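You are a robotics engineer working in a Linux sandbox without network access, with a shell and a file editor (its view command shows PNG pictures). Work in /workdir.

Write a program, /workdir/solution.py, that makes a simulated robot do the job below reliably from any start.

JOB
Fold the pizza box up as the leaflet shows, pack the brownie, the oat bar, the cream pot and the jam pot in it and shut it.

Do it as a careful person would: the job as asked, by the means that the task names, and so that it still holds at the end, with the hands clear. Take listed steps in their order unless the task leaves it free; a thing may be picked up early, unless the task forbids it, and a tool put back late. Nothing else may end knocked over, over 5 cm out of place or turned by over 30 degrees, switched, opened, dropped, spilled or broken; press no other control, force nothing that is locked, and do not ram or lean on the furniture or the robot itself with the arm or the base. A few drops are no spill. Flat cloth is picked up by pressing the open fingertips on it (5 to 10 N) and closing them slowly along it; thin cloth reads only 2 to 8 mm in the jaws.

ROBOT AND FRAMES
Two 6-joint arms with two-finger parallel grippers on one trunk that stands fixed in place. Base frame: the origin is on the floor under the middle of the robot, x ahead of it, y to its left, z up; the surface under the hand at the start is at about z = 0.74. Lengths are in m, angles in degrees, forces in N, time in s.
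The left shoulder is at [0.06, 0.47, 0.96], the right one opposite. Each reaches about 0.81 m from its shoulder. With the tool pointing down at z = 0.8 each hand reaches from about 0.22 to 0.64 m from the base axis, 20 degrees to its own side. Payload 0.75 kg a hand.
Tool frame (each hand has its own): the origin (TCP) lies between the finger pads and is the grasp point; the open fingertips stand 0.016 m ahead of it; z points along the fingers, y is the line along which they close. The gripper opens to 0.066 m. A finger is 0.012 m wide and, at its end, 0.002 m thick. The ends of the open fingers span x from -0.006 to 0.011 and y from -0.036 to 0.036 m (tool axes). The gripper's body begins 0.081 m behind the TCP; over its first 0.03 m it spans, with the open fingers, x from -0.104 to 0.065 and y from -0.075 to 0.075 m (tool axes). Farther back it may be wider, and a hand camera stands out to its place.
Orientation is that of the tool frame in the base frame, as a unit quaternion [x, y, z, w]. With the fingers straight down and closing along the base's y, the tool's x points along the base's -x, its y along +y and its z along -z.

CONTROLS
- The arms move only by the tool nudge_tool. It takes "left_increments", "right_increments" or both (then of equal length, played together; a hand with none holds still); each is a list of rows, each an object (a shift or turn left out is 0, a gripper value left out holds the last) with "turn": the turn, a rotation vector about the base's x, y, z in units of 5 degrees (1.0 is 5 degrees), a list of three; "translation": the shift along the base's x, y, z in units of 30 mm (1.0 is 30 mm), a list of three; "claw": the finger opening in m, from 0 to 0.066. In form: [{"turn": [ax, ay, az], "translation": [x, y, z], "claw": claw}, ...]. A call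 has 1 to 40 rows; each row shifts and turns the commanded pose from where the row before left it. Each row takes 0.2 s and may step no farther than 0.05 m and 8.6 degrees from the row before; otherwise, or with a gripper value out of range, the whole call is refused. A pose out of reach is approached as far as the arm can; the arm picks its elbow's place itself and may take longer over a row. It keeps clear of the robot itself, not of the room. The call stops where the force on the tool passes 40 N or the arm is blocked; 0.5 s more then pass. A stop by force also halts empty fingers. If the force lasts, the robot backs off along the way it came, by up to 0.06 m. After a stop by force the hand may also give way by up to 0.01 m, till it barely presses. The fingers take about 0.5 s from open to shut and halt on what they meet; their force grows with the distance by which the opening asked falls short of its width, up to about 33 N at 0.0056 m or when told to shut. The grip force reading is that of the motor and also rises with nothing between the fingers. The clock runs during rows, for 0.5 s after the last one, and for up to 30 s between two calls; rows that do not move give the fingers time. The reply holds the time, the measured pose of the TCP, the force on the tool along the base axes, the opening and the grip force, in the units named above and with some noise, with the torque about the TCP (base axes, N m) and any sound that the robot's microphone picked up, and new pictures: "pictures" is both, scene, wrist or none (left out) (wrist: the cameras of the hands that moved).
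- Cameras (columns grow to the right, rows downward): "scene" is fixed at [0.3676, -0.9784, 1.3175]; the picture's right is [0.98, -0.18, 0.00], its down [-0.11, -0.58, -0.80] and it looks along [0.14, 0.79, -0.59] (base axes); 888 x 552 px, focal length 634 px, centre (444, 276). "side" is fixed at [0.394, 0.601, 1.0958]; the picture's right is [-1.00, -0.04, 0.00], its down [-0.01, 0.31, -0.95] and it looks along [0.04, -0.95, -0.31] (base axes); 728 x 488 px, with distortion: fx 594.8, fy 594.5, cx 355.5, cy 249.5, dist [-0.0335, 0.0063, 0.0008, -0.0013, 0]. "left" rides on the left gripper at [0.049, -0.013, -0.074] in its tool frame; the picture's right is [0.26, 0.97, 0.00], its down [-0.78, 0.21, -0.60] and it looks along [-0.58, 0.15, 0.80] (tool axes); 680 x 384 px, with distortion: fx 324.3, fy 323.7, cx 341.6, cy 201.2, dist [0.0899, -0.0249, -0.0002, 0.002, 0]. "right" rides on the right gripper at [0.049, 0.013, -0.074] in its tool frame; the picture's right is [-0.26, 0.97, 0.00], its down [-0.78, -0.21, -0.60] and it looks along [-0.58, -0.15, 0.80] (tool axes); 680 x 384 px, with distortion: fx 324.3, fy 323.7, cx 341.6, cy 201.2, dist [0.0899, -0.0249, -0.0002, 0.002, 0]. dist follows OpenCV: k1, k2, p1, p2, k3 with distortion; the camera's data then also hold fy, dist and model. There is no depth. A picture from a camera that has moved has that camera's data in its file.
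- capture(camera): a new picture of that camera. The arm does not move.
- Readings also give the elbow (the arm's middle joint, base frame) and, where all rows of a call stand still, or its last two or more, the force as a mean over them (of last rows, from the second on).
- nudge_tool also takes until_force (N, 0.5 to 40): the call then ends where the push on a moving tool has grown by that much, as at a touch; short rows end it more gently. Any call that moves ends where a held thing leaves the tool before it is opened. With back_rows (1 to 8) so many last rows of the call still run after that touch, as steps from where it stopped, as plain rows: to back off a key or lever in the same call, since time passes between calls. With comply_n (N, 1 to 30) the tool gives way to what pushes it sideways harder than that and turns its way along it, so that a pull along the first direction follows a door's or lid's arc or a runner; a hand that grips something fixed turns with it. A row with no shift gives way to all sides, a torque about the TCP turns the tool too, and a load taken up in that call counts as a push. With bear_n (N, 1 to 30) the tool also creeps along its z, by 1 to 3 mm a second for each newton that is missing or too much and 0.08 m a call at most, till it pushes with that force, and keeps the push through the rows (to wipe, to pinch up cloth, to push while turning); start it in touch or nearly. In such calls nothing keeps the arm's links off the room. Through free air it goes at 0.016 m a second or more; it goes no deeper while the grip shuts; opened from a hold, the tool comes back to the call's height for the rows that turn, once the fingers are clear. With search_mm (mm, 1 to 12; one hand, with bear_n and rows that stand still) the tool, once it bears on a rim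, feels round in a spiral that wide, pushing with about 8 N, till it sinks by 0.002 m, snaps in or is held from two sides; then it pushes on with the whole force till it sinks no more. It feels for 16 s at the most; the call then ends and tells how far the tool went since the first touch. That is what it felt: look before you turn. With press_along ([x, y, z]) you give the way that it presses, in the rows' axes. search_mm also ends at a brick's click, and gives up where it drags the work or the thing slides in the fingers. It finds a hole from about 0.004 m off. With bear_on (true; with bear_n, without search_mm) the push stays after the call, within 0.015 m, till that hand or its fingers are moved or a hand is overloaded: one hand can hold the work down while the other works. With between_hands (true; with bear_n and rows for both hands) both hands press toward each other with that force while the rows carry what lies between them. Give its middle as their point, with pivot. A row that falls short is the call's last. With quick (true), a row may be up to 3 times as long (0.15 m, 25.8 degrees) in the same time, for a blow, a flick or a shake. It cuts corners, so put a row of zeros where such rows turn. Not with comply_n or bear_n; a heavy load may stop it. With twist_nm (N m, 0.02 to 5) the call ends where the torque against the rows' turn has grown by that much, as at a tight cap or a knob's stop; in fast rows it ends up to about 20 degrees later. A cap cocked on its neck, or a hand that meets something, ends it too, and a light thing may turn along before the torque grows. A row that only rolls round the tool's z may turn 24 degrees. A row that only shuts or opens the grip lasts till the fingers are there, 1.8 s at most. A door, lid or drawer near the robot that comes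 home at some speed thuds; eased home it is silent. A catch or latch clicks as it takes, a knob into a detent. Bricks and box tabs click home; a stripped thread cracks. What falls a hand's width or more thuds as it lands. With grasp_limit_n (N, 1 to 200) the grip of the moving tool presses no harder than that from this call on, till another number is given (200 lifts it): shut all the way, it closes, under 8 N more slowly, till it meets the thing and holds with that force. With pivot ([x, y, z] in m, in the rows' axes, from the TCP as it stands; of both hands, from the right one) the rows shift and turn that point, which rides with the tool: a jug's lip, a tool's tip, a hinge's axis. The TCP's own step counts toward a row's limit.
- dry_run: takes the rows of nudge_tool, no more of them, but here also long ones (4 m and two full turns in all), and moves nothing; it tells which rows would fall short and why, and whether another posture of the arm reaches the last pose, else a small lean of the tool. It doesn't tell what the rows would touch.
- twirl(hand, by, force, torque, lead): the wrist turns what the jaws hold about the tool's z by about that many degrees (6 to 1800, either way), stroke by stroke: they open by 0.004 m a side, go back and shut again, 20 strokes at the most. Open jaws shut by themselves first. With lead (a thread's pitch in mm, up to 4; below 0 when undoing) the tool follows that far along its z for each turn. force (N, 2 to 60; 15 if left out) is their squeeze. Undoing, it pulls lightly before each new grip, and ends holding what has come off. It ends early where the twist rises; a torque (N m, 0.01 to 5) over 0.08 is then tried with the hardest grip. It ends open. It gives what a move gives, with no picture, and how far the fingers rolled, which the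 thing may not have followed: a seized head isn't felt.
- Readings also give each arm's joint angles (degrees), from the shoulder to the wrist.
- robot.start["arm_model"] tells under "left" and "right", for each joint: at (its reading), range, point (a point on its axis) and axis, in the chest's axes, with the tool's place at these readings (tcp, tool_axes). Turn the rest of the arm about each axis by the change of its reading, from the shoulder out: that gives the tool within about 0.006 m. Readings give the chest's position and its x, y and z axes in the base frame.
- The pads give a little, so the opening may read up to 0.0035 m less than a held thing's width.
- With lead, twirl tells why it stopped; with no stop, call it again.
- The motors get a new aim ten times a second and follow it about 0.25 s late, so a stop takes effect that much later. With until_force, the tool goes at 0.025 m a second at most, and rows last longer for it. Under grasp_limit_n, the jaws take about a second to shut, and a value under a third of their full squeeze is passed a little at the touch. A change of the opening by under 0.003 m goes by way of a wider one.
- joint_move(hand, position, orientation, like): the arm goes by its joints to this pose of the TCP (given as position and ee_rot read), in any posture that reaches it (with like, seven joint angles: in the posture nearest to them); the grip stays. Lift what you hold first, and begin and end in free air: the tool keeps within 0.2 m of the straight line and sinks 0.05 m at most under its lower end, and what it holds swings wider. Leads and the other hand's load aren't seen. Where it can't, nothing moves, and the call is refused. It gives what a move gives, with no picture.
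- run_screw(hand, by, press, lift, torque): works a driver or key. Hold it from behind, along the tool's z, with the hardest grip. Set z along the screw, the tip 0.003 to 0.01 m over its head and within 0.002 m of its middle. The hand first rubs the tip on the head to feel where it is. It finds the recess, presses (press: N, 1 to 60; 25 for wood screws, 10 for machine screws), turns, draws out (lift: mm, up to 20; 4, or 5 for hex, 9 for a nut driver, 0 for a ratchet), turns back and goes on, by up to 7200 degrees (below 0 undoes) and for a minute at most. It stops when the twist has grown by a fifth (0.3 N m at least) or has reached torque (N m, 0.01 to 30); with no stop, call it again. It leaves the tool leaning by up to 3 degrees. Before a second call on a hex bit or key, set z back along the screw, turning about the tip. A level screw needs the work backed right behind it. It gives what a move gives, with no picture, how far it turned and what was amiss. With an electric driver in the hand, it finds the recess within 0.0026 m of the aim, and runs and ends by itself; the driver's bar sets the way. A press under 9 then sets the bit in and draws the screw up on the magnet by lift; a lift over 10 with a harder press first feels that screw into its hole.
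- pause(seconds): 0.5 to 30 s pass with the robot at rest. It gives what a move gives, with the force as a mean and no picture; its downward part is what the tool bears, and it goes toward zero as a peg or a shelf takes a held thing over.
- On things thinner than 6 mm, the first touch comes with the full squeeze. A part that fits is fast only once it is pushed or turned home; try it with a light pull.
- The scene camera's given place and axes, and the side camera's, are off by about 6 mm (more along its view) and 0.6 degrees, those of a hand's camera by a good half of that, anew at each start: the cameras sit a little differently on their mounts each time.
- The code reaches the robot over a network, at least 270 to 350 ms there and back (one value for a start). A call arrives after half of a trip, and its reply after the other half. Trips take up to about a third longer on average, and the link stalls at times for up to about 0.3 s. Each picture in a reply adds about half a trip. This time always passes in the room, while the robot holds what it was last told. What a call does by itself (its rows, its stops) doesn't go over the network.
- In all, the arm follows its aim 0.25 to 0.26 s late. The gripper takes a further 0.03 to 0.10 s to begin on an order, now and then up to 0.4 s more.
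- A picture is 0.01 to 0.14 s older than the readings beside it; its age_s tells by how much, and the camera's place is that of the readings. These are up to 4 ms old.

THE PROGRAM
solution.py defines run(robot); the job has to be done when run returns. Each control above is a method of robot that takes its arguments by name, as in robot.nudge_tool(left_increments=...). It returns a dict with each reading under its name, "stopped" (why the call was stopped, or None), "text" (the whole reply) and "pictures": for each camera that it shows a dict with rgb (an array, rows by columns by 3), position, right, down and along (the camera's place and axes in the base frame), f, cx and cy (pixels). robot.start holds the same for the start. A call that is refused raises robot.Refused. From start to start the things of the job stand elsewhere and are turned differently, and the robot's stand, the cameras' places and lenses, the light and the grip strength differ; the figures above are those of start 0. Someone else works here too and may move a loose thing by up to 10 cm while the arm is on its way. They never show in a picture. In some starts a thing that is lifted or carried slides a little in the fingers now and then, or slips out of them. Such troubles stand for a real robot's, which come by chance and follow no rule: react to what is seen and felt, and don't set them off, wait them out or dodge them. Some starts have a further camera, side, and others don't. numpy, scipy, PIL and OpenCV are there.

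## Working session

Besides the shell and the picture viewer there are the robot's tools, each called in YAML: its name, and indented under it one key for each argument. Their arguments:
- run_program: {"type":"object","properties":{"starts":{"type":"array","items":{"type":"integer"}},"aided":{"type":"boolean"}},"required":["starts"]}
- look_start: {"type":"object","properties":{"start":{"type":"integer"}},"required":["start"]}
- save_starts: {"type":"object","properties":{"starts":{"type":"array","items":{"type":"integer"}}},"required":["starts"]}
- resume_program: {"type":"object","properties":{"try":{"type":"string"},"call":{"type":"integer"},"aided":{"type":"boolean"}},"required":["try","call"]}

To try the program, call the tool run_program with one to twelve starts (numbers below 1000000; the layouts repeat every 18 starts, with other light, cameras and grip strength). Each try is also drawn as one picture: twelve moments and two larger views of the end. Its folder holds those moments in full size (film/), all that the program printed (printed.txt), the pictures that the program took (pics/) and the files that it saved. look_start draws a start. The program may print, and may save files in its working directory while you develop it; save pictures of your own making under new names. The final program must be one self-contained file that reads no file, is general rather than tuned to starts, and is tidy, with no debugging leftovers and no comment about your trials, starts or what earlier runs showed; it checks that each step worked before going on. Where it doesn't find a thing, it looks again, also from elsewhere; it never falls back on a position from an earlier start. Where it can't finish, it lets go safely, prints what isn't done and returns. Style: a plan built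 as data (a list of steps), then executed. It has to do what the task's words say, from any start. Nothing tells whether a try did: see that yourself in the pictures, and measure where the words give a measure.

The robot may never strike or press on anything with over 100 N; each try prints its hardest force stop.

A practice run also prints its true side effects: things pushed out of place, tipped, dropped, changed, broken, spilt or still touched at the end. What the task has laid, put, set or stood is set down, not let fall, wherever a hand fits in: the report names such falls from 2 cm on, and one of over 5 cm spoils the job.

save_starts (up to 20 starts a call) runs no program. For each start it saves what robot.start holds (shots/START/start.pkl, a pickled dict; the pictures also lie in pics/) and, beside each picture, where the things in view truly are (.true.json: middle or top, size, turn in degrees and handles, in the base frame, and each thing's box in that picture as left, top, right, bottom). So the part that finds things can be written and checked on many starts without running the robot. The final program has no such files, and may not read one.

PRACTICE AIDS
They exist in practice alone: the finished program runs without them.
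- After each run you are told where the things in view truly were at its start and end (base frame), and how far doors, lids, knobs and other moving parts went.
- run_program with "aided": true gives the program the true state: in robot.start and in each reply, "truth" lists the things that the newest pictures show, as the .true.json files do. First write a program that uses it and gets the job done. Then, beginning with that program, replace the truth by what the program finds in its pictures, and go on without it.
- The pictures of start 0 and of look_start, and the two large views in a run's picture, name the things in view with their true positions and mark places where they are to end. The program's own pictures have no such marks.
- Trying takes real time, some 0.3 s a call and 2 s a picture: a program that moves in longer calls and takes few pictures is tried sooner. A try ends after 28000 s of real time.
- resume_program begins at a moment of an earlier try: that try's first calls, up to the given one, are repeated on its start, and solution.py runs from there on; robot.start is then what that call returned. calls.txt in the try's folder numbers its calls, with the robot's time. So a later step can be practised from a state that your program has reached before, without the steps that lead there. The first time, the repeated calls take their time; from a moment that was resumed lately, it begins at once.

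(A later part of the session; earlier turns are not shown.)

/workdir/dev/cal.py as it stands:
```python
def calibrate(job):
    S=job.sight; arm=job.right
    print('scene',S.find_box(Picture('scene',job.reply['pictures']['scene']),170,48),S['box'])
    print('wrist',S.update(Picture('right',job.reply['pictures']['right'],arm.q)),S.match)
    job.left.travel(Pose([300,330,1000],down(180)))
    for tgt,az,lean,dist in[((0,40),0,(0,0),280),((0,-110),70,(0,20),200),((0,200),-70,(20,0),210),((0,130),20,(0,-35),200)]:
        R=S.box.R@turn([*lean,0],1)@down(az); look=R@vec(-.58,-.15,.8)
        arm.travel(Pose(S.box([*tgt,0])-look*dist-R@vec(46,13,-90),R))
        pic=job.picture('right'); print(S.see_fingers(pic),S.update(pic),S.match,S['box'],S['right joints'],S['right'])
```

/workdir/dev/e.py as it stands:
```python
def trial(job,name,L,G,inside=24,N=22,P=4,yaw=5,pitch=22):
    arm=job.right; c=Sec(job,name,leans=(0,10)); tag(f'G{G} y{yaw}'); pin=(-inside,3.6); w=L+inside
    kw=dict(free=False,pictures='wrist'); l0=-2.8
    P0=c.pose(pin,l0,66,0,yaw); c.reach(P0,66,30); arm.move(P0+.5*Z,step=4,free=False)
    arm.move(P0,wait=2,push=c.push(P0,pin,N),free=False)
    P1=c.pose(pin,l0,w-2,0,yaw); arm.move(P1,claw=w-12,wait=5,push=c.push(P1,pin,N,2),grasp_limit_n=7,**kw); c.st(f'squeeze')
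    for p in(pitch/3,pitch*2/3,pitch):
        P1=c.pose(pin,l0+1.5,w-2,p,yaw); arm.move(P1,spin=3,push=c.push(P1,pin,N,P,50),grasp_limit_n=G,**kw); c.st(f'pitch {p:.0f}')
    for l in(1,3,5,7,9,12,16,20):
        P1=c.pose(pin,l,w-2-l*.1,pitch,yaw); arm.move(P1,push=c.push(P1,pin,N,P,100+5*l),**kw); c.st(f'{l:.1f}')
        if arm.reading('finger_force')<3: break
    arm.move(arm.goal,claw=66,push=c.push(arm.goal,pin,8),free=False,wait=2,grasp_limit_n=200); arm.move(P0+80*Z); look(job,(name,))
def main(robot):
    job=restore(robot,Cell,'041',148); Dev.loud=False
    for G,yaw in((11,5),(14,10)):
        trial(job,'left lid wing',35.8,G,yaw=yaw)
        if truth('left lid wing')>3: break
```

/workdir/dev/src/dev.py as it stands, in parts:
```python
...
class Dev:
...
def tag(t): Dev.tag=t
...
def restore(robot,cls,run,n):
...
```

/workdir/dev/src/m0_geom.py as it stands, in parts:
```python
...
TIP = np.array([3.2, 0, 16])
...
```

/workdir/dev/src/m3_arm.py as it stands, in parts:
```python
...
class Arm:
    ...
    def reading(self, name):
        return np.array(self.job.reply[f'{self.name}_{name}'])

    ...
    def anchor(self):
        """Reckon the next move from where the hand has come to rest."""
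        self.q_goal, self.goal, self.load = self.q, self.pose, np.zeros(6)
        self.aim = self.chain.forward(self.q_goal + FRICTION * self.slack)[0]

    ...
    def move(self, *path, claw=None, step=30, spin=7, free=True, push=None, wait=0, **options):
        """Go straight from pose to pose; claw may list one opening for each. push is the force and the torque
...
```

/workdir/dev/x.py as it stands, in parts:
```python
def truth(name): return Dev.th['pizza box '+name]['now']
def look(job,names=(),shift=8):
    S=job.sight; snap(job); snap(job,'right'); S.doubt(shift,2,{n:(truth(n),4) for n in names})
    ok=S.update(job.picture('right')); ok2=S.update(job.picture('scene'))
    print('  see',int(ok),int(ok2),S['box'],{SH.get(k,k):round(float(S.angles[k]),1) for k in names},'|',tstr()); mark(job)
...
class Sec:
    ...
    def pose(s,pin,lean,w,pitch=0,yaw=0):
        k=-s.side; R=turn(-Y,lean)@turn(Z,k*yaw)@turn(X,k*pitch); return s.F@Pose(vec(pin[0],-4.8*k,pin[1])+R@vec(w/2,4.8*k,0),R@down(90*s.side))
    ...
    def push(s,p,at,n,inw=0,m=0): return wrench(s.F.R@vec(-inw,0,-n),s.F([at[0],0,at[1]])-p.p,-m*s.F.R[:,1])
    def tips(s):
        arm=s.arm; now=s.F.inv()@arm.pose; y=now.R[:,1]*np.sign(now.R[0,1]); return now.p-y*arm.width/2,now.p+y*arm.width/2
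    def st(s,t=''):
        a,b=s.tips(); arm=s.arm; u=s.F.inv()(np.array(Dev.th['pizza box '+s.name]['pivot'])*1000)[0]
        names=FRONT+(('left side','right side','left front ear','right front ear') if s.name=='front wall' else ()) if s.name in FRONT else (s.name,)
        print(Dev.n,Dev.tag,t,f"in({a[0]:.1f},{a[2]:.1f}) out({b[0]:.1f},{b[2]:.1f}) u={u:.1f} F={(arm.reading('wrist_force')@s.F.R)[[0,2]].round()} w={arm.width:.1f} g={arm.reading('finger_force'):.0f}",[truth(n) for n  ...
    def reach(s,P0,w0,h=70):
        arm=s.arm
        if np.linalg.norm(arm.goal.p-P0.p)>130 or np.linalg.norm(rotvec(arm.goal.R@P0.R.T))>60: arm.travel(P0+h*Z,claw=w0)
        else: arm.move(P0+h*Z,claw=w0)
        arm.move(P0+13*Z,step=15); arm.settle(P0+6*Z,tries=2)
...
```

```bash
cd /workdir/dev; cat x_old.py; cat v.py util.py mk.sh
```

```text
def look(job,folds={},shift=8):
    S=job.sight; S.doubt(shift,2,folds); pic=job.picture('right'); ok=S.update(pic); t=tstr()
    pic=job.picture('scene'); ok2=S.update(pic)
    if Dev.loud or not(ok and ok2): print('  see',int(ok),int(ok2),S['box'],{SH.get(k,k):round(float(S.angles[k]),1) for k in folds},'|',tstr())
def edge(L,a):
    c,s=np.cos(np.radians(a)),np.sin(np.radians(a)); return vec(L*c+1.5*s,1.5+L*s-1.5*c)
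def truth(name): return Dev.th['pizza box '+name]['now']
class Sec:
    def __init__(s,job,name,side,along=0):
        s.job,s.arm,s.F,s.side=job,job.right,crease_frame(job.sight,name,along),side
        if name=='wall top': s.F=s.F@Pose(3.5*X)
    def pose(s,pin,lean,w):
        R=turn(-Y,lean); return s.F@Pose(vec(pin[0],0,pin[1])+R[:,0]*w/2,R@down(90*s.side))
    def held(s,a,r,lift=2):
        R=turn(-Y,a-90); return s.F@Pose(vec(0,0,1.5+lift)+R[:,2]*r,R@down(90*s.side))
    def push(s,p,at,n,inw=0,m=0): return wrench(s.F.R@vec(-inw,0,-n),s.F([at[0],0,at[1]])-p.p,-m*s.F.R[:,1])
    def st(s,t=''):
        arm=s.arm; now=s.F.inv()@arm.pose; y=now.R[:,1]*np.sign(now.R[0,1]); a,b=now.p-y*arm.width/2,now.p+y*arm.width/2
        print(Dev.n,Dev.tag,t,f"in({a[0]:.1f},{a[2]:.1f}) out({b[0]:.1f},{b[2]:.1f}) F={(arm.reading('wrist_force')@s.F.R)[[0,2]].round()} w={arm.width:.1f} g={arm.reading('finger_force'):.0f}",tstr())
    def reach(s,P0,w0):
        arm=s.arm
        if np.linalg.norm(arm.goal.p-P0.p)>110 or np.linalg.norm(rotvec(arm.goal.R@P0.R.T))>60: arm.travel(P0+70*Z,claw=w0)
        else: arm.move(P0+70*Z,claw=w0)
        arm.move(P0+13*Z,step=15); arm.settle(P0+6*Z,tries=2)
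def bite(job,name,start,roll,L=43.3,inside=17,side=1,N=22,P=5,G=20,along=0,close=False,pics='wrist'):
    S=job.sight; arm=job.right; c=Sec(job,name,side,along); pin=(-inside,4); Dev.loud=False; tag(f'{SH[name]}{start:.0f}')
    e=edge(L,start); w=e[0]+inside-0.087*e[1]; l0=np.degrees((min(2.5,1+e[1]*.15)-3)/w)
    depth=(e-[-inside,3])@[-np.sin(np.radians(l0)),np.cos(np.radians(l0))]
    def chord(lean,ins):
        A=np.arange(0,130,.5); C=np.array([edge(L,a)-[-ins,3] for a in A]); n=np.linalg.norm(C,axis=1); sl=np.arcsin(np.minimum(1,depth/n))
        LEAN=np.degrees(np.arctan2(C[:,1],C[:,0])-sl); return np.interp(lean,LEAN,n*np.cos(sl)-.087*depth),np.interp(lean,LEAN,A)
    w0=min(66,w+7); P0=c.pose(pin,l0,w0); c.reach(P0,w0)
    bear=dict(free=False,bear_n=N,press_along=[0,0,-1])
    arm.move(P0+.5*Z,step=4,free=False); arm.move(P0,wait=2,push=c.push(P0,pin,N),free=False)
    shut=chord(l0,1)[0]-8
    P1=c.pose(pin,l0,w-3); arm.move(P1,claw=shut,wait=4,push=c.push(P1,pin,N,P),grasp_limit_n=G,**bear); c.st(f'touch {w:.1f}')
    if close:
        ws=np.linspace(arm.width,2,int((arm.width-2)/3.3)+1)[1:]
        for part in np.array_split(ws,2):
            arm.move(*[c.pose(pin,0,x) for x in part],claw=[max(0,x-6) for x in part],wait=2,push=c.push(c.pose(pin,0,part[-1]),pin,N-6,3),pictures=pics,free=False,grasp_limit_n=200); c.st(f'close {part[-1]:.0f}')
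        arm.move(arm.goal,claw=20,wait=2,push=np.zeros(6),free=False); th=[85]
    else:
        ins=max(1,inside-(w-2.5-arm.width)); leans=np.linspace(l0,roll,int(roll/4)+2)[1:]; ws,th=np.array([chord(l,ins) for l in leans]).T; ws-=2.5
        for part in np.array_split(np.arange(len(leans)),1 if roll<20 else 2):
            path=[c.pose(pin,leans[i],ws[i]) for i in part]; arm.move(*path,push=c.push(path[-1],pin,N,P,200),pictures=pics,**bear); c.st(f'want {th[part[-1]]:.0f} {ws[part[-1]]:.1f}')
        l=max(0,roll-28); w=arm.width; w2=min(66,w+12)
        arm.move(c.pose(pin,l+3,w),push=c.push(arm.goal,pin,10),free=False,spin=5,grasp_limit_n=3)
        arm.move(c.pose(pin,l,w2-6)+3*Z,claw=w2,wait=2,push=np.zeros(6),free=False,grasp_limit_n=200)
    arm.move(arm.goal+-arm.goal.R[:,2]*45,Pose(P0.p+70*Z,P0.R),claw=[arm.claw,66])
    if name=='wall top':
        snap(job); hooklook(job,truth('wall top')+truth('inner wall')); mark(job); return truth('wall top')+truth('inner wall')
    snap(job); look(job,{name:(truth(name),5)}); mark(job)
    return truth(name)
def overfold(job,name,side,to=137,r=20,L=43.3,along=0,hold=8):
    S=job.sight; arm=job.right; c=Sec(job,name,side,along); a=S.angles[name]; tag(f'{SH[name]}over'); Dev.loud=False
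    a1=max(a,75); e=edge(L,a); w=min(66,2*(abs(e[0]-(r+12)*np.cos(np.radians(a1)))+12))
    arm.move(c.held(a1,L+25),claw=w); arm.move(c.held(a1,r),step=10); arm.settle(c.held(a1,r)); arm.move(arm.goal,claw=0,wait=3,free=False,pictures='wrist'); c.st('clamp')
    arm.move(*[c.held(x,r) for x in np.linspace(a1,to,9)[1:]],free=False,pictures='both'); c.st('over'); job.call('pause',seconds=hold)
    arm.move(*[c.held(x,r) for x in np.linspace(to,88,6)[1:]],free=False); arm.move(arm.goal,claw=30,wait=3,free=False); arm.move(arm.goal+60*Z,claw=[66])
    look(job,{name:(.62*to-5,10)}); mark(job)
def ear(job,name,to=137,N=12,hold=6):
    S=job.sight; arm=job.right; tag(SH[name]); Dev.loud=False
    sx=1 if 'right' in name else -1; sy=-1 if 'front' in name else 1
    H=vec(86.5*sx,88*sy,0); ex,ey=-sx*X,-sy*Y; wall=S.angles[PANELS[name].parent]
    d=lambda e: np.sin(np.radians(e))*ex-np.cos(np.radians(e))*ey
    n=lambda e: d(e-90)
    pin=H+36*d(to+3)+4*Z; top=H-40*np.cos(np.radians(wall))*ex
    def grip(e):
        C=top+(H-top)*max(0,(e-70)/(to-70))+(30+6*max(0,e)/to)*d(e)+1.5*n(e)+4*Z
        for _ in range(3): C2=C+n(e)*(12*abs(np.cross(unit(C2-pin if _ else C-pin),n(e))[2]))*min(1,(to-e)/30)
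        a=unit(C2-pin); w=np.linalg.norm(C2-pin)
        return a,max(3,w-3.5*min(1,w/20))
    def pose(a,w,s,lean=4):
        R=turn(np.cross(a,Z),lean); az=np.degrees(np.arctan2(a[1],a[0]))+90*s
        return S.box@Pose(pin+R@a*w/2,R@down(az))
    es=np.linspace(0,to,15); grips=[grip(e) for e in es]; a0=unit(turn(Z,14*sx*-sy)@grips[0][0]); 
    s=min((1,-1),key=lambda s:max(abs(arm.solve(pose(*g,s))[0][5])+100*arm.solve(pose(*g,s))[1] for g in(grips[0],grips[7],grips[-1])))
    print(SH[name],'side',s,[(round(np.degrees(np.arctan2(a[1],a[0]))),round(w)) for a,w in [(a0,66)]+grips[::2]],arm.solve(pose(*grips[0],s))[0],arm.solve(pose(*grips[-1],s))[0])
    P0=pose(a0,66,s); arm.travel(P0+65*Z,claw=66); arm.move(P0+13*Z,step=15); arm.settle(P0+6*Z,tries=2)
    push=lambda p,f: wrench(vec(0,0,-f),S.box(pin)-p.p)
    arm.move(P0+.5*Z,step=4,free=False); arm.move(P0,wait=2,push=push(P0,N),free=False)
    claws=np.array(in_steps([min(66,w) for a,w in grips])); Dev.loud=True
    for part in np.array_split(np.arange(15),3):
        path=[pose(grips[i][0],claws[i],s) for i in part]; arm.move(*path,claw=claws[part],push=push(path[-1],N),free=False,pictures='wrist',wait=1,spin=5)
    Dev.loud=False; job.call('pause',seconds=hold)
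    back=list(range(13,5,-1)); path=[pose(grips[i][0],claws[i],s) for i in back]
    arm.move(*path,claw=claws[back],push=push(path[-1],N),free=False,wait=1)
    arm.move(arm.goal+3*Z,push=np.zeros(6),free=False); arm.move(arm.goal+70*Z,step=15); arm.move(arm.goal+10*Z,claw=66)
    look(job,{name:(78,12),PANELS[name].parent:(wall,3)}); mark(job)

def drag(job,xy,N=12):
    S=job.sight; arm=job.right; tag('drag'); d=vec(*xy,S.box.p[2])-S.box.p
    P0=S.box@Pose(vec(0,40,4),down(0)); arm.travel(P0+70*Z,claw=66); arm.move(P0+13*Z,step=15); arm.settle(P0+6*Z,tries=1)
    arm.move(P0+.5*Z,step=4,free=False); arm.move(P0,wait=2,push=wrench(-N*Z,0*Z),free=False)
    arm.move(P0+d,step=6,push=wrench(N*(.5*unit(d)-Z),0*Z),free=False,wait=1); arm.move(arm.goal+3*Z,push=np.zeros(6),free=False); arm.move(arm.goal+110*Z)
    S.x[S.index['box'][:2]]+=d[:2]; look(job); mark(job)
def shove(job,name,xy,yaw,side=1):
    S=job.sight; arm=job.right; c=Sec(job,name,side); a=S.angles[name]; tag('shove')
    P=c.held(a,25); arm.travel(P+60*Z,claw=30); arm.move(P,step=10); arm.settle(P); arm.move(arm.goal,claw=0,wait=3,free=False)
    B=Pose([*xy,S.box.p[2]],turn(Z,yaw)); arm.move(B@S.box.inv()@P,step=8,spin=3,free=False,wait=2); arm.move(arm.goal,claw=30,wait=3,free=False); arm.move(arm.goal+70*Z,claw=66)
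    S.x[S.index['box'][[0,1,3]]]=*xy,yaw; look(job,{name:(a,3)}); mark(job)
def hooklook(job,a):
    look(job,{'wall top':(a/2,7),'inner wall':(a/2,7),'front wall':(job.sight.angles['front wall'],2)})
# usage: v.py run cols width  n:cam[:x0,y0,x1,y1] ...
import sys,glob
from util import *
run=sorted(glob.glob(f'/workdir/runs/{int(sys.argv[1]):03d}_*'))[0]; cols,w=int(sys.argv[2]),int(sys.argv[3])
log=pickle.load(open(run+'/log.pkl','rb')); ims=[]
ent={e[3] if len(e)>3 else i+1:e for i,e in enumerate(log)}
for a in sys.argv[4:]:
    t=a.split(':'); cam={'r':'right','l':'left','s':'scene','d':'side'}[t[1]]
    ns=[int(t[0])] if '-' not in t[0] else range(int(t[0].split('-')[0]),int(t[0].split('-')[1])+1)
    for n in ns:
        if n not in ent or cam not in ent[n][1].get('pictures',{}): continue
        im=ent[n][1]['pictures'][cam]['rgb'][:,:,::-1]
        if len(t)>2: c=list(map(int,t[2].split(','))); im=im[c[1]:c[3],c[0]:c[2]]
        im=(255*(im/255.)**.8).astype(np.uint8)
        im=cv2.resize(im,(w,int(im.shape[0]*w/im.shape[1])),interpolation=cv2.INTER_AREA if w<im.shape[1] else cv2.INTER_CUBIC)
        cv2.putText(im,f'{n} {ent[n][0]}',(4,16),0,.55,(0,0,255),2); ims.append(im)
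h=max(i.shape[0] for i in ims); ims=[np.pad(i,((0,h-i.shape[0]),(0,0),(0,0))) for i in ims]
while len(ims)%cols: ims.append(np.zeros_like(ims[0]))
cv2.imwrite('/workdir/dev/a.png',np.vstack([np.hstack(ims[r:r+cols]) for r in range(0,len(ims),cols)]))
import pickle, json, glob, numpy as np, cv2
from scipy.spatial.transform import Rotation as Rot
np.set_printoptions(precision=4, suppress=True, linewidth=160)
def rz(a): return Rot.from_euler('z',a,degrees=True).as_matrix()
def start(s): return pickle.load(open(f'/workdir/shots/{s}/start.pkl','rb'))
def truth(s):
    th={}
    for f in glob.glob(f'/workdir/shots/{s}/pics/*.true.json'):
        for t in json.load(open(f))['things']: th[t['name']]=t
    return th
def proj(pic,P):
    R=np.array([pic['right'],pic['down'],pic['along']]); c=(np.asarray(P)-pic['position'])@R.T
    x=c[...,0]/c[...,2]; y=c[...,1]/c[...,2]
    k1,k2,p1,p2,k3=pic.get('dist',np.zeros(5)); r=x*x+y*y; g=1+k1*r+k2*r*r+k3*r**3
    return np.stack([pic['f']*(x*g+2*p1*x*y+p2*(r+2*x*x))+pic['cx'],pic.get('fy',pic['f'])*(y*g+p1*(r+2*y*y)+2*p2*x*y)+pic['cy']],-1)
cd /workdir/dev; cat src/m*.py src/dev.py cal.py x.py e.py > ../solution.py; python -m py_compile ../solution.py
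```

View /workdir/start0/pics/000_scene.png

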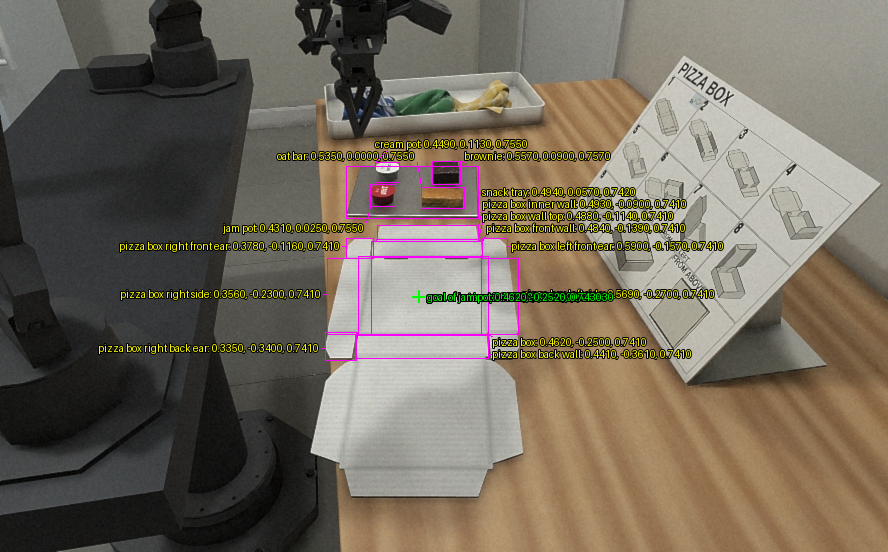

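```bash
cd /workdir/runs; cat 043_start0/printed.txt | head -70; echo; cat 042_start0/printed.txt | head -50
```

```text
155 G18 squeeze in(-24.1,3.2) out(32.0,0.8) u=-1.0 F=[10. 15.] w=56.2 g=7 [0.3]
156 G18 1 in(-27.8,3.0) out(28.1,3.6) u=-5.1 F=[14. 16.] w=55.9 g=6 [4.9]
157 G18 harder in(-28.5,3.1) out(27.4,3.7) u=-6.1 F=[13. 16.] w=55.9 g=16 [5.2]
158 G18 3.0 in(-28.8,2.8) out(26.6,5.2) u=-6.1 F=[13. 17.] w=55.5 g=17 [8.2]
159 G18 5.0 in(-29.1,2.8) out(26.2,7.0) u=-6.1 F=[13. 16.] w=55.5 g=16 [11.3]
160 G18 6.5 in(-29.1,2.9) out(25.7,8.3) u=-6.1 F=[12. 17.] w=55.1 g=16 [13.5]
161 G18 8.0 in(-28.9,2.7) out(14.5,7.6) u=-6.1 F=[ 2. 19.] w=43.7 g=0 [0.2]
  see 1 1 [ 423.1 -253.7  740.4  170.8] {'LW': 0.4} | LBE=-11 LS=87 RBE=-19 RS=88 box=[ 425. -253.] 171.0 tilt=0
MARK 167  t=290
173 G25 squeeze in(-24.8,3.1) out(32.8,0.5) u=-1.3 F=[ 7. 13.] w=57.7 g=8 [0.3]
174 G25 1 in(-28.3,2.9) out(29.0,3.4) u=-4.3 F=[15. 17.] w=57.3 g=7 [5.4]
175 G25 r p=[-81.7 232.4   3.7] d=[ 4.7  0.4 -0.4] dr=[ 0.1 -0.3 -0.4] F=[ 3.  1. -2.] T=[ 0.  1. -0.] w=62.2 g=6.2 stopped in row 2 (right hand): the force on the tool passed its limit at 40 N (the reading  LBE=-11 LW=2 LS=87 RBE=-19 RS=88 box=[ 417. -251.] 169.0 tilt=0
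175 G25 harder in(-30.9,3.3) out(31.3,4.0) u=-11.4 F=[-3. -2.] w=62.2 g=6 [1.5]
176 G25 3.0 in(-23.2,2.9) out(19.3,4.5) u=-10.4 F=[11. 20.] w=42.5 g=0 [0.6]
  see 1 1 [ 410.4 -249.8  740.4  169. ] {'LW': 0.9} | LBE=-11 LW=1 LS=87 LF=1 RBE=-19 RS=88 box=[ 413. -250.] 169.0 tilt=0
MARK 182  t=307

157 G7 squeeze zt=0.3 zp=3.2 -2.8 in(-25.8,3.1) out(30.7,0.3) u=-3.2 F=[13. 16.] w=56.6 g=9 [0.2]
158 G7 -1.5 in(-28.1,3.2) out(28.4,1.2) u=-5.1 F=[13. 16.] w=56.6 g=10 [1.6]
159 G7 -0.2 in(-28.2,3.1) out(28.4,2.3) u=-5.1 F=[13. 16.] w=56.6 g=9 [3.5]
160 G7 1.1 in(-28.1,3.0) out(28.5,3.6) u=-5.1 F=[13. 17.] w=56.6 g=9 [5.4]
161 G7 2.4 in(-28.6,2.9) out(27.6,4.5) u=-5.1 F=[12. 17.] w=56.2 g=9 [7.5]
162 G7 3.7 in(-28.7,3.0) out(27.4,5.7) u=-5.1 F=[13. 16.] w=56.2 g=9 [9.3]
163 G7 5.0 in(-29.3,2.8) out(26.7,7.0) u=-6.1 F=[13. 16.] w=56.2 g=8 [11.7]
164 G7 6.3 in(-29.3,2.7) out(26.6,7.9) u=-6.1 F=[11. 17.] w=56.2 g=7 [13.2]
165 G7 7.6 in(-29.3,2.9) out(20.0,8.4) u=-6.1 F=[ 2. 20.] w=49.6 g=0 [0.2]
  see 1 1 [ 424.1 -253.3  740.4  171. ] {'LW': -0.1} | LBE=-11 LS=87 RBE=-19 RS=88 box=[ 426. -253.] 171.0 tilt=0
MARK 171  t=294
180 G11 squeeze zt=0.3 zp=3.4 -3.0 in(-25.5,3.4) out(27.7,0.4) u=-6.1 F=[ 9. 14.] w=53.3 g=6 [-0.0]
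181 G11 -1.7 in(-26.4,3.0) out(25.0,0.7) u=-9.2 F=[13. 15.] w=51.4 g=4 [0.8]
  see 1 1 [ 412.2 -249.9  740.4  169.7] {'LW': 1.0} | LBE=-11 LW=1 LS=87 RBE=-19 RS=88 box=[ 414. -250.] 169.0 tilt=0
MARK 187  t=313
195 G20 r p=[-88.9 231.7   2.1] d=[-2.  -0.3 -0.1] dr=[-0.1  0.1 -0.1] F=[ 0. -0.  2.] T=[-0. -0. -0.] w=57.0 g=4.6 stopped in row 2 (right hand): the force on the tool passed its limit at 40 N (the reading  LBE=-11 LW=1 LS=87 RBE=-19 RS=88 box=[ 415. -250.] 169.0 tilt=0
195 G20 squeeze zt=0.1 zp=2.9 -2.7 in(-21.1,3.4) out(35.8,0.8) u=2.4 F=[-0.  2.] w=57.0 g=5 [1.4]
196 G20 -1.4 in(-26.5,2.9) out(26.8,1.3) u=-6.8 F=[13. 18.] w=53.3 g=13 [2.3]
197 G20 -0.1 in(-26.8,2.9) out(26.5,2.2) u=-6.8 F=[14. 19.] w=53.3 g=12 [3.8]
198 G20 1.2 in(-26.9,2.9) out(26.4,3.3) u=-6.8 F=[14. 18.] w=53.3 g=13 [5.7]
199 G20 2.5 in(-27.2,2.8) out(26.1,4.4) u=-7.8 F=[13. 19.] w=53.3 g=12 [7.7]
200 G20 3.8 in(-27.6,2.9) out(25.2,5.5) u=-7.8 F=[15. 18.] w=52.9 g=12 [9.5]
201 G20 5.1 in(-27.7,2.9) out(25.0,6.9) u=-7.8 F=[14. 19.] w=52.9 g=11 [11.6]
202 G20 6.4 in(-27.8,2.8) out(24.8,7.8) u=-7.8 F=[13. 18.] w=52.9 g=12 [13.2]
203 G20 7.7 in(-28.2,2.9) out(24.0,9.0) u=-8.7 F=[14. 18.] w=52.5 g=11 [14.7]
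204 G20 9.0 in(-28.2,2.9) out(19.9,9.3) u=-8.7 F=[ 8. 20.] w=48.5 g=0 [0.2]
  see 1 1 [ 399.8 -246.6  740.4  168.9] {'LW': -0.2} | LBE=-11 LW=1 LS=87 RBE=-19 RS=88 box=[ 402. -247.] 169.0 tilt=0
MARK 210  t=339
```

```bash
cd /workdir/runs; cat 041_start0/printed.txt | head -90
```

```text
120 RS bite 74 lean 10 want 88 52.1 in(-42.0,3.4) out(3.2,11.4) u=1.2 F=[ 7. 20.] w=45.9 g=1 [95.5]
121 RS bite 74 lean 25 want 107 45.4 in(-42.3,4.1) out(-3.7,21.8) u=1.2 F=[11. 24.] w=42.5 g=0 [110.7]
122 RS bite 74 lean 28 want 112 43.3 in(-42.5,4.2) out(-8.7,22.7) u=1.2 F=[10. 24.] w=38.5 g=0 [119.2]
123 RS bite 74 lean 30 want 156 22.3 in(-43.2,4.1) out(-20.0,18.0) u=0.2 F=[12. 26.] w=27.0 g=9 [143.9]
  see 1 1 [ 452.8 -255.2  740.5  170.3] {'RS': 88.0} | LBE=-1 LFE=-1 LS=80 RBE=-19 RFE=-19 RS=89 box=[ 454. -255.] 170.0 tilt=0
MARK 131  t=231
137 LS bite 80 lean 10 want 94 47.6 in(-49.0,3.5) out(-5.7,11.0) u=-1.8 F=[ 8. 17.] w=44.0 g=7 [114.1]
138 LS bite 80 lean 24 want 113 42.5 in(-49.2,4.0) out(-13.4,19.8) u=-2.8 F=[ 8. 15.] w=39.2 g=0 [124.4]
139 LS bite 80 lean 28 want 118 40.7 in(-49.1,4.1) out(-14.2,22.1) u=-2.8 F=[ 9. 13.] w=39.2 g=0 [124.0]
140 LS bite 80 lean 30 want 156 22.3 in(-50.0,5.1) out(-28.2,17.8) u=-8.7 F=[ 9. 12.] w=25.2 g=6 [143.7]
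  see 1 1 [ 434.3 -255.9  740.5  171.5] {'LS': 86.7} | LBE=-11 LFE=-10 LS=87 RBE=-19 RFE=-19 RS=88 box=[ 435. -255.] 171.0 tilt=0
MARK 148  t=265
157 LW bite 0 squeeze 61.3 -2.5 in(-27.7,3.0) out(29.9,0.2) u=-3.2 F=[10. 17.] w=57.7 g=16 [0.4]
158 LW bite 0 lean 8 want 15 57.3 in(-31.3,2.7) out(12.4,7.9) u=-7.1 F=[ 2. 22.] w=44.0 g=0 [0.2]
159 LW bite 0 lean 23 want 35 55.2 in(-31.6,2.5) out(8.5,17.9) u=-7.1 F=[ 4. 20.] w=42.9 g=0 [0.2]
Traceback (most recent call last):
  File "solution.py", line 725, in run
    try: main(robot)
         ~~~~^^^^^^^
  File "solution.py", line 853, in main
    fold(job,'left lid wing',35.8,160,85)
    ~~~~^^^^^^^^^^^^^^^^^^^^^^^^^^^^^^^^^
  File "solution.py", line 848, in fold
    bite(job,n,max(a,0),L,to,hold=8,**kw)
    ~~~~^^^^^^^^^^^^^^^^^^^^^^^^^^^^^^^^^
  File "solution.py", line 797, in bite
    path=[c.pose(pin,LS[i],WS[i]) for i in k]; r=arm.move(*path,claw=CL[k],push=c.push(path[-1],pin,N,P,100+3*LS[k[-1]]),grasp_limit_n=G,wait=2*(k[-1]==len(A)-1),**kw); c.st(f'lean {LS[k[-1]]:.0f} want {A[k[-1]]:.0f} {WS[k[-1]]:.1f}')
                                                 ~~~~~~~~^^^^^^^^^^^^^^^^^^^^^^^^^^^^^^^^^^^^^^^^^^^^^^^^^^^^^^^^^^^^^^^^^^^^^^^^^^^^^^^^^^^^^^^^^^^^^^^^^^^^^^^^^^^^^^
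  File "solution.py", line 585, in move
    raise Trouble(f'the {self.name} hand cannot reach {pose.p.round()}')
<run_path>.Trouble: the right hand cannot reach [ 478. -497.  758.]
```

```bash
cd /workdir/dev; python v.py 42 2 800 157:r 164:r; python - <<'E'
import cv2
a=cv2.imread('a.png'); print(a.shape)
E
```

```text
(451, 1600, 3)
```

View /workdir/dev/a.png

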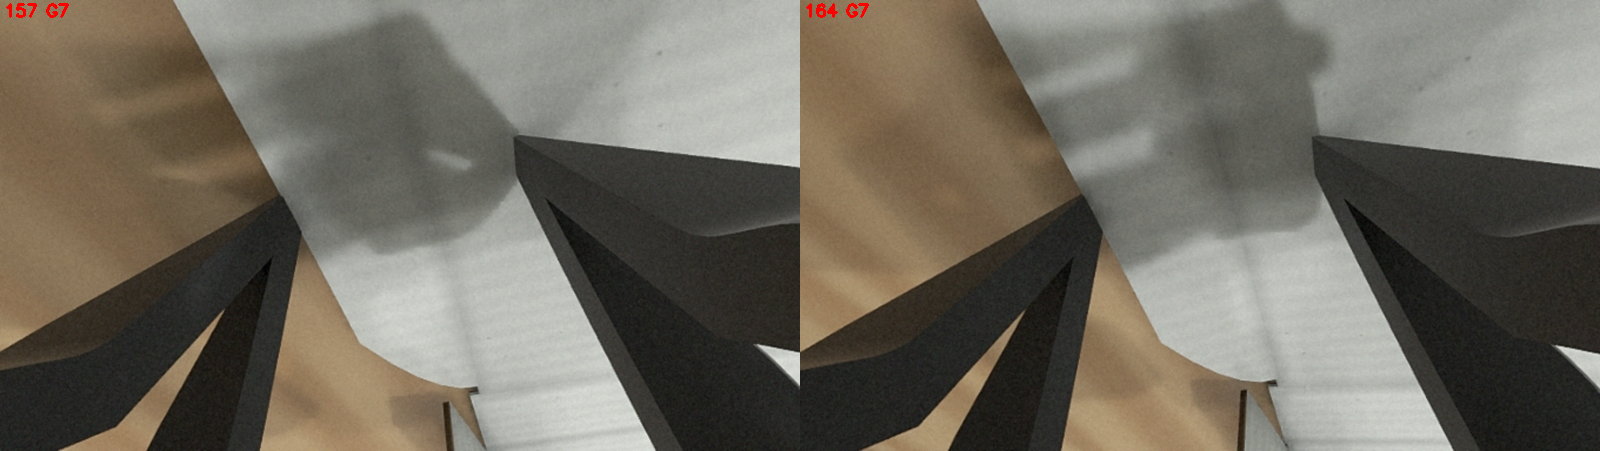

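```bash
cd /workdir/dev; python v.py 42 4 400 154-157:r:205,145,285,215 160:r:205,145,285,215 163:r:205,145,285,215 164:r:205,145,285,215  177-181:r:205,145,295,215; python v.py 42 4 400 157:r:205,145,285,215 160:r:205,145,285,215 163:r:205,145,285,215 164:r:205,145,285,215 165:r:225,145,305,215 195:r:205,145,285,215 196:r:215,145,295,215 203:r:215,145,295,215
```

```text
(no output)
```

View /workdir/dev/a.png

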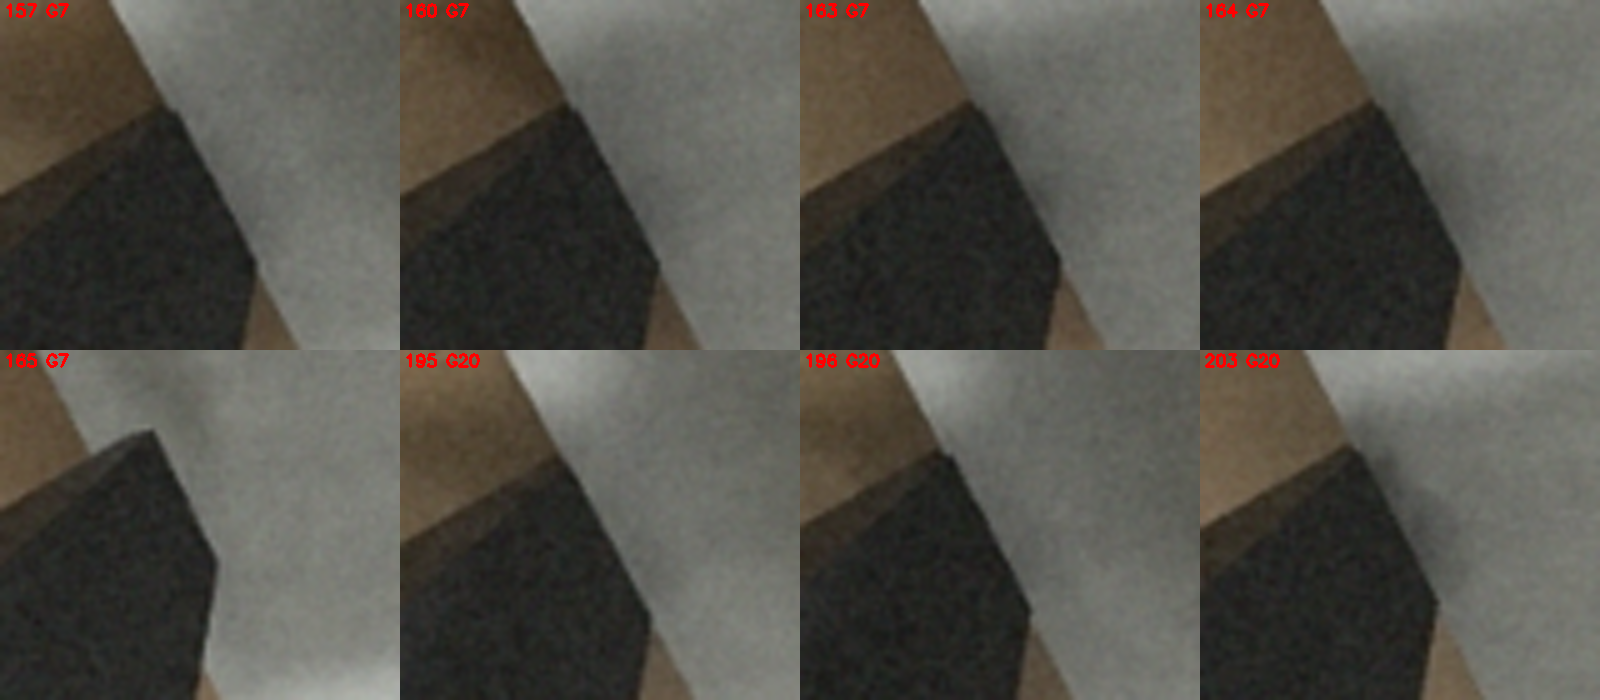

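```bash
cd /workdir/dev; cat > an1.py <<'E'
import sys
from util import *
run=sorted(glob.glob(f'/workdir/runs/{int(sys.argv[1]):03d}_*'))[0]
log=pickle.load(open(run+'/log.pkl','rb'))
np.set_printoptions(precision=2)
for e in log:
    if e[3]<int(sys.argv[2]) or e[3]>int(sys.argv[3]): continue
    r=e[1]
    if 'right_torque' not in r: continue
    R=Rot.from_quat(r['right_ee_rot']).as_matrix(); F=np.array(r['right_wrist_force']); T=np.array(r['right_torque'])
    th=[t['now'] for t in r.get('truth',[]) if t['name'].endswith(sys.argv[4])] if r.get('pictures') else ''
    w=r['right_gripper_width']
    out=[]
    for s in(1,-1):
        tip=R@np.array([.0032,s*w/2,.016]); out.append((T-np.cross(tip,F))@R[:,0]*1000)
    print(e[3],e[0],th,'Ft',F@R,'Mx about +y,-y tip',np.round(out),'w',round(w*1000,1),'g',r['right_finger_force'],r['right_joint angles'],{k:v for k,v in e[2][1].items() if k!='right_increments'},round(e[2][1]['right_increments'][-1]['claw']*1000,1) if 'right_increments' in e[2][1] else '')
E
python an1.py 42 153 166 'left lid wing'; python an1.py 42 194 205 'left lid wing'; python an1.py 43 153 162 'left lid wing'
```

```text
153 G7  Ft [ 0.24  3.57 -3.55] Mx about +y,-y tip [  31. -203.] w 65.9 g 0.2 [-3.2, 37.1, 0.0, 95.5, -0.9, 51.5, -84.4] {} 66.0
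154 G7  Ft [  1.06   0.13 -14.91] Mx about +y,-y tip [919. -64.] w 65.9 g 0.4 [-3.1, 37.6, 0.0, 95.5, -1.4, 51.5, -84.0] {} 66.0
155 G7  Ft [  0.05 -10.29 -14.03] Mx about +y,-y tip [ -354. -1268.] w 65.1 g 0.0 [-3.0, 35.5, 0.0, 99.5, -1.8, 45.9, -83.6] {} 66.0
156 G7  Ft [  0.71   2.99 -20.58] Mx about +y,-y tip [ 343. -997.] w 65.1 g 0.2 [-3.1, 36.6, 0.0, 97.6, -1.4, 48.5, -84.1] {} 66.0
157 G7 [0.2] Ft [  0.87 -11.85 -17.08] Mx about +y,-y tip [  64. -903.] w 56.6 g 9.2 [-3.0, 36.0, 0.0, 98.8, -1.4, 48.5, -83.9] {'grasp_limit_n': 7, 'pictures': 'wrist'} 49.8
158 G7 [1.6] Ft [  0.55 -12.06 -16.72] Mx about +y,-y tip [ -338. -1285.] w 56.6 g 9.6 [-3.0, 35.3, 0.0, 100.2, -1.4, 47.0, -83.9] {'pictures': 'wrist'} 49.8
159 G7 [3.5] Ft [  1.64 -12.47 -16.12] Mx about +y,-y tip [ -416. -1328.] w 56.6 g 9.3 [-2.8, 34.6, 0.0, 101.3, -2.0, 45.4, -83.3] {'pictures': 'wrist'} 49.8
160 G7 [5.4] Ft [  1.4  -13.5  -17.15] Mx about +y,-y tip [ -418. -1389.] w 56.6 g 9.3 [-2.8, 34.0, 0.0, 102.5, -2.0, 43.7, -83.3] {'pictures': 'wrist'} 49.8
161 G7 [7.5] Ft [  0.95 -12.57 -17.12] Mx about +y,-y tip [ -440. -1402.] w 56.2 g 8.8 [-2.7, 33.2, 0.0, 103.9, -2.0, 41.8, -83.3] {'pictures': 'wrist'} 49.8
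162 G7 [9.3] Ft [  0.79 -13.54 -15.55] Mx about +y,-y tip [ -536. -1410.] w 56.2 g 8.7 [-2.7, 32.6, 0.0, 105.0, -2.0, 40.2, -83.2] {'pictures': 'wrist'} 49.8
163 G7 [11.7] Ft [  1.21 -14.18 -14.86] Mx about +y,-y tip [ -560. -1395.] w 56.2 g 7.8 [-2.5, 31.8, 0.0, 106.6, -2.8, 38.0, -82.4] {'pictures': 'wrist'} 49.8
164 G7 [13.2] Ft [  0.55 -12.83 -16.08] Mx about +y,-y tip [ -554. -1458.] w 56.2 g 7.3 [-2.5, 31.3, 0.0, 107.5, -2.7, 36.6, -82.4] {'pictures': 'wrist'} 49.8
165 G7 [0.2] Ft [  1.35  -4.08 -19.46] Mx about +y,-y tip [ 102. -864.] w 49.6 g 0.0 [-2.3, 30.4, 0.0, 109.4, -3.3, 34.4, -81.8] {'pictures': 'wrist'} 49.8
166 G7  Ft [ 1.33  5.56 -2.16] Mx about +y,-y tip [127. -15.] w 65.9 g 0.0 [-2.3, 30.3, 0.0, 108.9, -3.2, 34.1, -82.1] {'grasp_limit_n': 200} 66.0
194 G20  Ft [  2.03   3.44 -22.22] Mx about +y,-y tip [  345. -1110.] w 65.5 g 0.1 [-2.7, 32.8, 0.0, 105.4, -1.4, 44.7, -82.0] {} 66.0
195 G20 [1.4] Ft [-0.06  0.13 -2.2 ] Mx about +y,-y tip [ 31. -94.] w 57.0 g 4.6 [-2.7, 32.7, 0.0, 105.6, -1.1, 44.9, -82.3] {'grasp_limit_n': 20, 'pictures': 'wrist'} 49.8
196 G20 [2.3] Ft [ -0.11 -12.45 -18.07] Mx about +y,-y tip [ -113. -1077.] w 53.3 g 13.3 [-2.5, 31.4, 0.0, 108.2, -1.7, 42.8, -81.4] {'pictures': 'wrist'} 49.8
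197 G20 [3.8] Ft [ -0.09 -13.84 -19.07] Mx about +y,-y tip [ -413. -1429.] w 53.3 g 12.4 [-2.3, 30.8, 0.0, 109.2, -2.2, 41.4, -80.8] {'pictures': 'wrist'} 49.8
198 G20 [5.7] Ft [ -0.13 -14.25 -17.98] Mx about +y,-y tip [ -424. -1382.] w 53.3 g 12.8 [-2.3, 30.2, 0.0, 110.4, -2.2, 39.6, -80.9] {'pictures': 'wrist'} 49.8
199 G20 [7.7] Ft [  1.07 -13.56 -18.75] Mx about +y,-y tip [ -446. -1446.] w 53.3 g 11.9 [-2.1, 29.5, 0.0, 111.6, -2.8, 37.8, -80.1] {'pictures': 'wrist'} 49.8
200 G20 [9.5] Ft [ -0.47 -15.45 -17.87] Mx about +y,-y tip [ -495. -1440.] w 52.9 g 11.8 [-2.1, 28.8, 0.0, 112.8, -2.8, 36.1, -80.1] {'pictures': 'wrist'} 49.8
201 G20 [11.6] Ft [ -1.29 -14.86 -17.76] Mx about +y,-y tip [ -532. -1471.] w 52.9 g 11.4 [-1.9, 28.2, 0.0, 114.1, -3.5, 34.1, -79.4] {'pictures': 'wrist'} 49.8
202 G20 [13.2] Ft [ -0.68 -14.44 -17.03] Mx about +y,-y tip [ -540. -1441.] w 52.9 g 11.8 [-1.8, 27.7, 0.0, 115.0, -3.8, 32.6, -79.0] {'pictures': 'wrist'} 49.8
203 G20 [14.7] Ft [ -0.41 -15.81 -16.2 ] Mx about +y,-y tip [ -584. -1435.] w 52.5 g 10.8 [-1.7, 27.1, 0.0, 116.3, -4.1, 30.7, -78.7] {'pictures': 'wrist'} 49.8
204 G20 [0.2] Ft [ -1.16 -10.98 -19.3 ] Mx about +y,-y tip [ -294. -1230.] w 48.5 g 0.1 [-1.5, 26.4, 0.0, 117.7, -5.0, 29.0, -77.7] {'pictures': 'wrist'} 49.8
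205 G20  Ft [ 0.25  4.75 -8.52] Mx about +y,-y tip [ 185. -377.] w 65.9 g 0.0 [-1.6, 26.2, 0.0, 117.7, -4.8, 28.6, -77.9] {'grasp_limit_n': 200} 66.0
153 G18  Ft [ 0.09  0.29 -3.89] Mx about +y,-y tip [ -15. -271.] w 65.9 g 0.2 [-3.0, 36.6, 0.0, 96.8, -1.3, 49.5, -84.1] {} 66.0
154 G18  Ft [  0.81  -2.4  -25.74] Mx about +y,-y tip [  -61. -1747.] w 65.5 g 0.0 [-3.1, 36.9, 0.0, 97.1, -1.3, 49.0, -84.2] {} 66.0
155 G18 [0.3] Ft [ -0.87  -9.47 -15.32] Mx about +y,-y tip [ -28. -889.] w 56.2 g 7.1 [-3.0, 36.1, 0.0, 98.7, -1.2, 48.3, -84.2] {'grasp_limit_n': 7, 'pictures': 'wrist'} 43.8
156 G18 [4.9] Ft [  0.38 -14.07 -16.17] Mx about +y,-y tip [ -440. -1344.] w 55.9 g 5.8 [-2.7, 34.0, 0.0, 102.5, -1.9, 43.7, -83.3] {'pictures': 'wrist'} 43.8
157 G18 [5.2] Ft [ -0.26 -13.09 -16.37] Mx about +y,-y tip [ -377. -1292.] w 55.9 g 16.2 [-2.7, 33.8, 0.0, 102.9, -1.9, 43.3, -83.2] {'grasp_limit_n': 18, 'pictures': 'wrist'} 43.8
158 G18 [8.2] Ft [  0.68 -14.07 -16.1 ] Mx about +y,-y tip [ -467. -1361.] w 55.5 g 16.7 [-2.7, 32.7, 0.0, 104.8, -1.9, 40.6, -83.3] {'pictures': 'wrist'} 43.8
159 G18 [11.3] Ft [ -0.01 -14.26 -15.17] Mx about +y,-y tip [ -520. -1362.] w 55.5 g 15.9 [-2.6, 31.7, 0.0, 106.7, -2.3, 37.8, -82.8] {'pictures': 'wrist'} 43.8
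160 G18 [13.5] Ft [ -0.18 -13.93 -15.61] Mx about +y,-y tip [ -538. -1398.] w 55.1 g 15.6 [-2.5, 31.1, 0.0, 108.1, -2.5, 35.8, -82.6] {'pictures': 'wrist'} 43.8
161 G18 [0.2] Ft [  0.25  -4.03 -19.08] Mx about +y,-y tip [  58. -776.] w 43.7 g 0.1 [-2.4, 30.2, 0.0, 110.1, -2.7, 33.9, -82.3] {'pictures': 'wrist'} 43.8
162 G18  Ft [ 0.98  4.23 -2.53] Mx about +y,-y tip [ 73. -94.] w 65.9 g 0.1 [-2.2, 29.9, 0.0, 109.8, -3.4, 33.3, -81.6] {'grasp_limit_n': 200} 66.0
```

```bash
cd /workdir/dev; python - <<'E'
from util import *
for rn,n in((42,195),(43,175)):
    log=pickle.load(open(glob.glob(f'/workdir/runs/{rn:03d}_*')[0]+'/log.pkl','rb'))
    for e in log:
        if e[3] in(n-1,n): print(e[3],e[1]['stopped'],[l[:300] for l in e[1]['text'].split('\n') if l.startswith(('right_w','right_p','stop'))]); print([ (np.round(np.array(r['translation'])*30,1).tolist(),np.round(np.array(r['turn'])*5,1).tolist(),round(r['claw']*1000,1)) for r in e[2][1]['right_increments']])
E
grep -h -i -E "hardest|force stop" /workdir/runs/04[23]*/*.txt | head
```

```text
194 None ['right_position: [0.4622, -0.4923, 0.7566]', 'right_wrist_force: [-2.6, -1.1, 22.4]', 'stops so far: 2, the hardest at 43 N']
[([0.2, -1.1, -8.9], [0.5, 3.1, -0.1], 66.0), ([-0.0, 0.0, -0.0], [0.0, 0.0, 0.0], 66.0), ([-0.0, 0.0, -0.0], [0.0, 0.0, 0.0], 66.0)]
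195 stopped in row 2 (right hand): the force on the tool passed its limit at 40 N (the readings are from after the stop); the commanded pose is now the measured one ['right_position: [0.4603, -0.4919, 0.7572]', 'right_wrist_force: [0.0, 0.1, 2.2]', 'stops so far: 3, the hardest at 43 N', 'stopped in row 2 (right hand): the force on the tool passed its limit at 40 N (the readings are from after the stop); the commanded pose is now the measured one']
[([-5.7, 1.7, 6.7], [0.0, -0.4, -0.0], 49.8), ([-3.1, 0.6, -1.5], [0.0, 0.6, -0.0], 49.8), ([-3.1, 0.6, -1.4], [0.0, 0.6, -0.0], 49.8), ([0.0, 0.0, 0.0], [0.0, 0.0, 0.0], 49.8), ([0.0, 0.0, 0.0], [0.0, 0.0, 0.0], 49.8), ([0.0, 0.0, 0.0], [0.0, 0.0, 0.0], 49.8)]
174 None ['right_position: [0.4685, -0.4935, 0.7583]', 'right_wrist_force: [14.5, -2.9, 16.9]', 'stops so far: 2, the hardest at 43 N']
[([-3.3, 0.9, -0.3], [-0.2, -1.3, 0.0], 43.8), ([-3.4, 0.7, -0.4], [-0.2, -1.3, 0.0], 43.8)]
175 stopped in row 2 (right hand): the force on the tool passed its limit at 40 N (the readings are from after the stop); the commanded pose is now the measured one ['right_position: [0.4683, -0.4935, 0.7588]', 'right_wrist_force: [-3.2, -0.3, -1.5]', 'stops so far: 3, the hardest at 43 N', 'stopped in row 2 (right hand): the force on the tool passed its limit at 40 N (the readings are from after the stop); the commanded pose is now the measured one']
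[([0.0, 0.0, 0.0], [0.0, 0.0, 0.0], 43.8), ([0.0, 0.0, 0.0], [0.0, 0.0, 0.0], 43.8)]
```

```bash
cd /workdir/dev; cat > e.py <<'E'
def trial(job,name,L,G,inside=24,N=22,P=0,deep=0,side=None,step=.8,top=19):
    arm=job.right; c=Sec(job,name,side=side,leans=(0,10)); tag(f'G{G} in{inside} P{P} d{deep} s{c.side}'); pin=(-inside,3.3); w=L+inside-2.5
    kw=dict(free=False,pictures='wrist'); l0=-np.degrees((3+deep)/w); w0=min(66,w+7)
    P0=c.pose(pin,l0,w0); c.reach(P0,w0,30); arm.move(P0+.5*Z,step=4,free=False)
    at=(-inside+w*.35*(deep>0),3)
    arm.move(P0,wait=2,push=c.push(P0,at,N),free=False)
    P1=c.pose(pin,l0,w); arm.move(P1,claw=w-10,wait=5,push=c.push(P1,at,N,P),grasp_limit_n=G,**kw); c.st('squeeze')
    out=[]; k=L/w
    for l in [-3/w*57+5*k]+list(np.arange(-3/w*57+10*k,16,step*k)):
        P1=c.pose(pin,l,w); arm.move(P1,push=c.push(P1,pin,N,P,100+5*l),**kw)
        a,b=c.tips(); F=arm.reading('wrist_force'); T=arm.reading('torque')*1000; now=arm.pose; tcp=now(-TIP)
        M=(T+np.cross(tcp-c.F(a),F))@c.F.R[:,1]
        out.append(f"{truth(name):.1f}/z{b[2]:.1f}/y{b[1]:.1f}/M{M:.0f}/Fx{F@c.F.R[:,0]:.0f}/g{arm.reading('finger_force'):.0f}")
        if arm.reading('finger_force')<3 or truth(name)>top: break
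    print(' '.join(out)); c.st('end')
    arm.move(arm.goal,claw=66,push=c.push(arm.goal,pin,8),free=False,wait=2,grasp_limit_n=200); arm.move(P0+80*Z); look(job,(name,))
def main(robot):
    job=restore(robot,Cell,'041',148); Dev.loud=False
    for kw in(dict(G=14),dict(G=14,inside=7),dict(G=16,deep=1.2),dict(G=14,side=-1),dict(G=14,side=1)):
        try: trial(job,'left lid wing',35.8,**kw)
        except Trouble as e: print(e); job.right.anchor()
E
sh mk.sh
```

```text
(no output)
```

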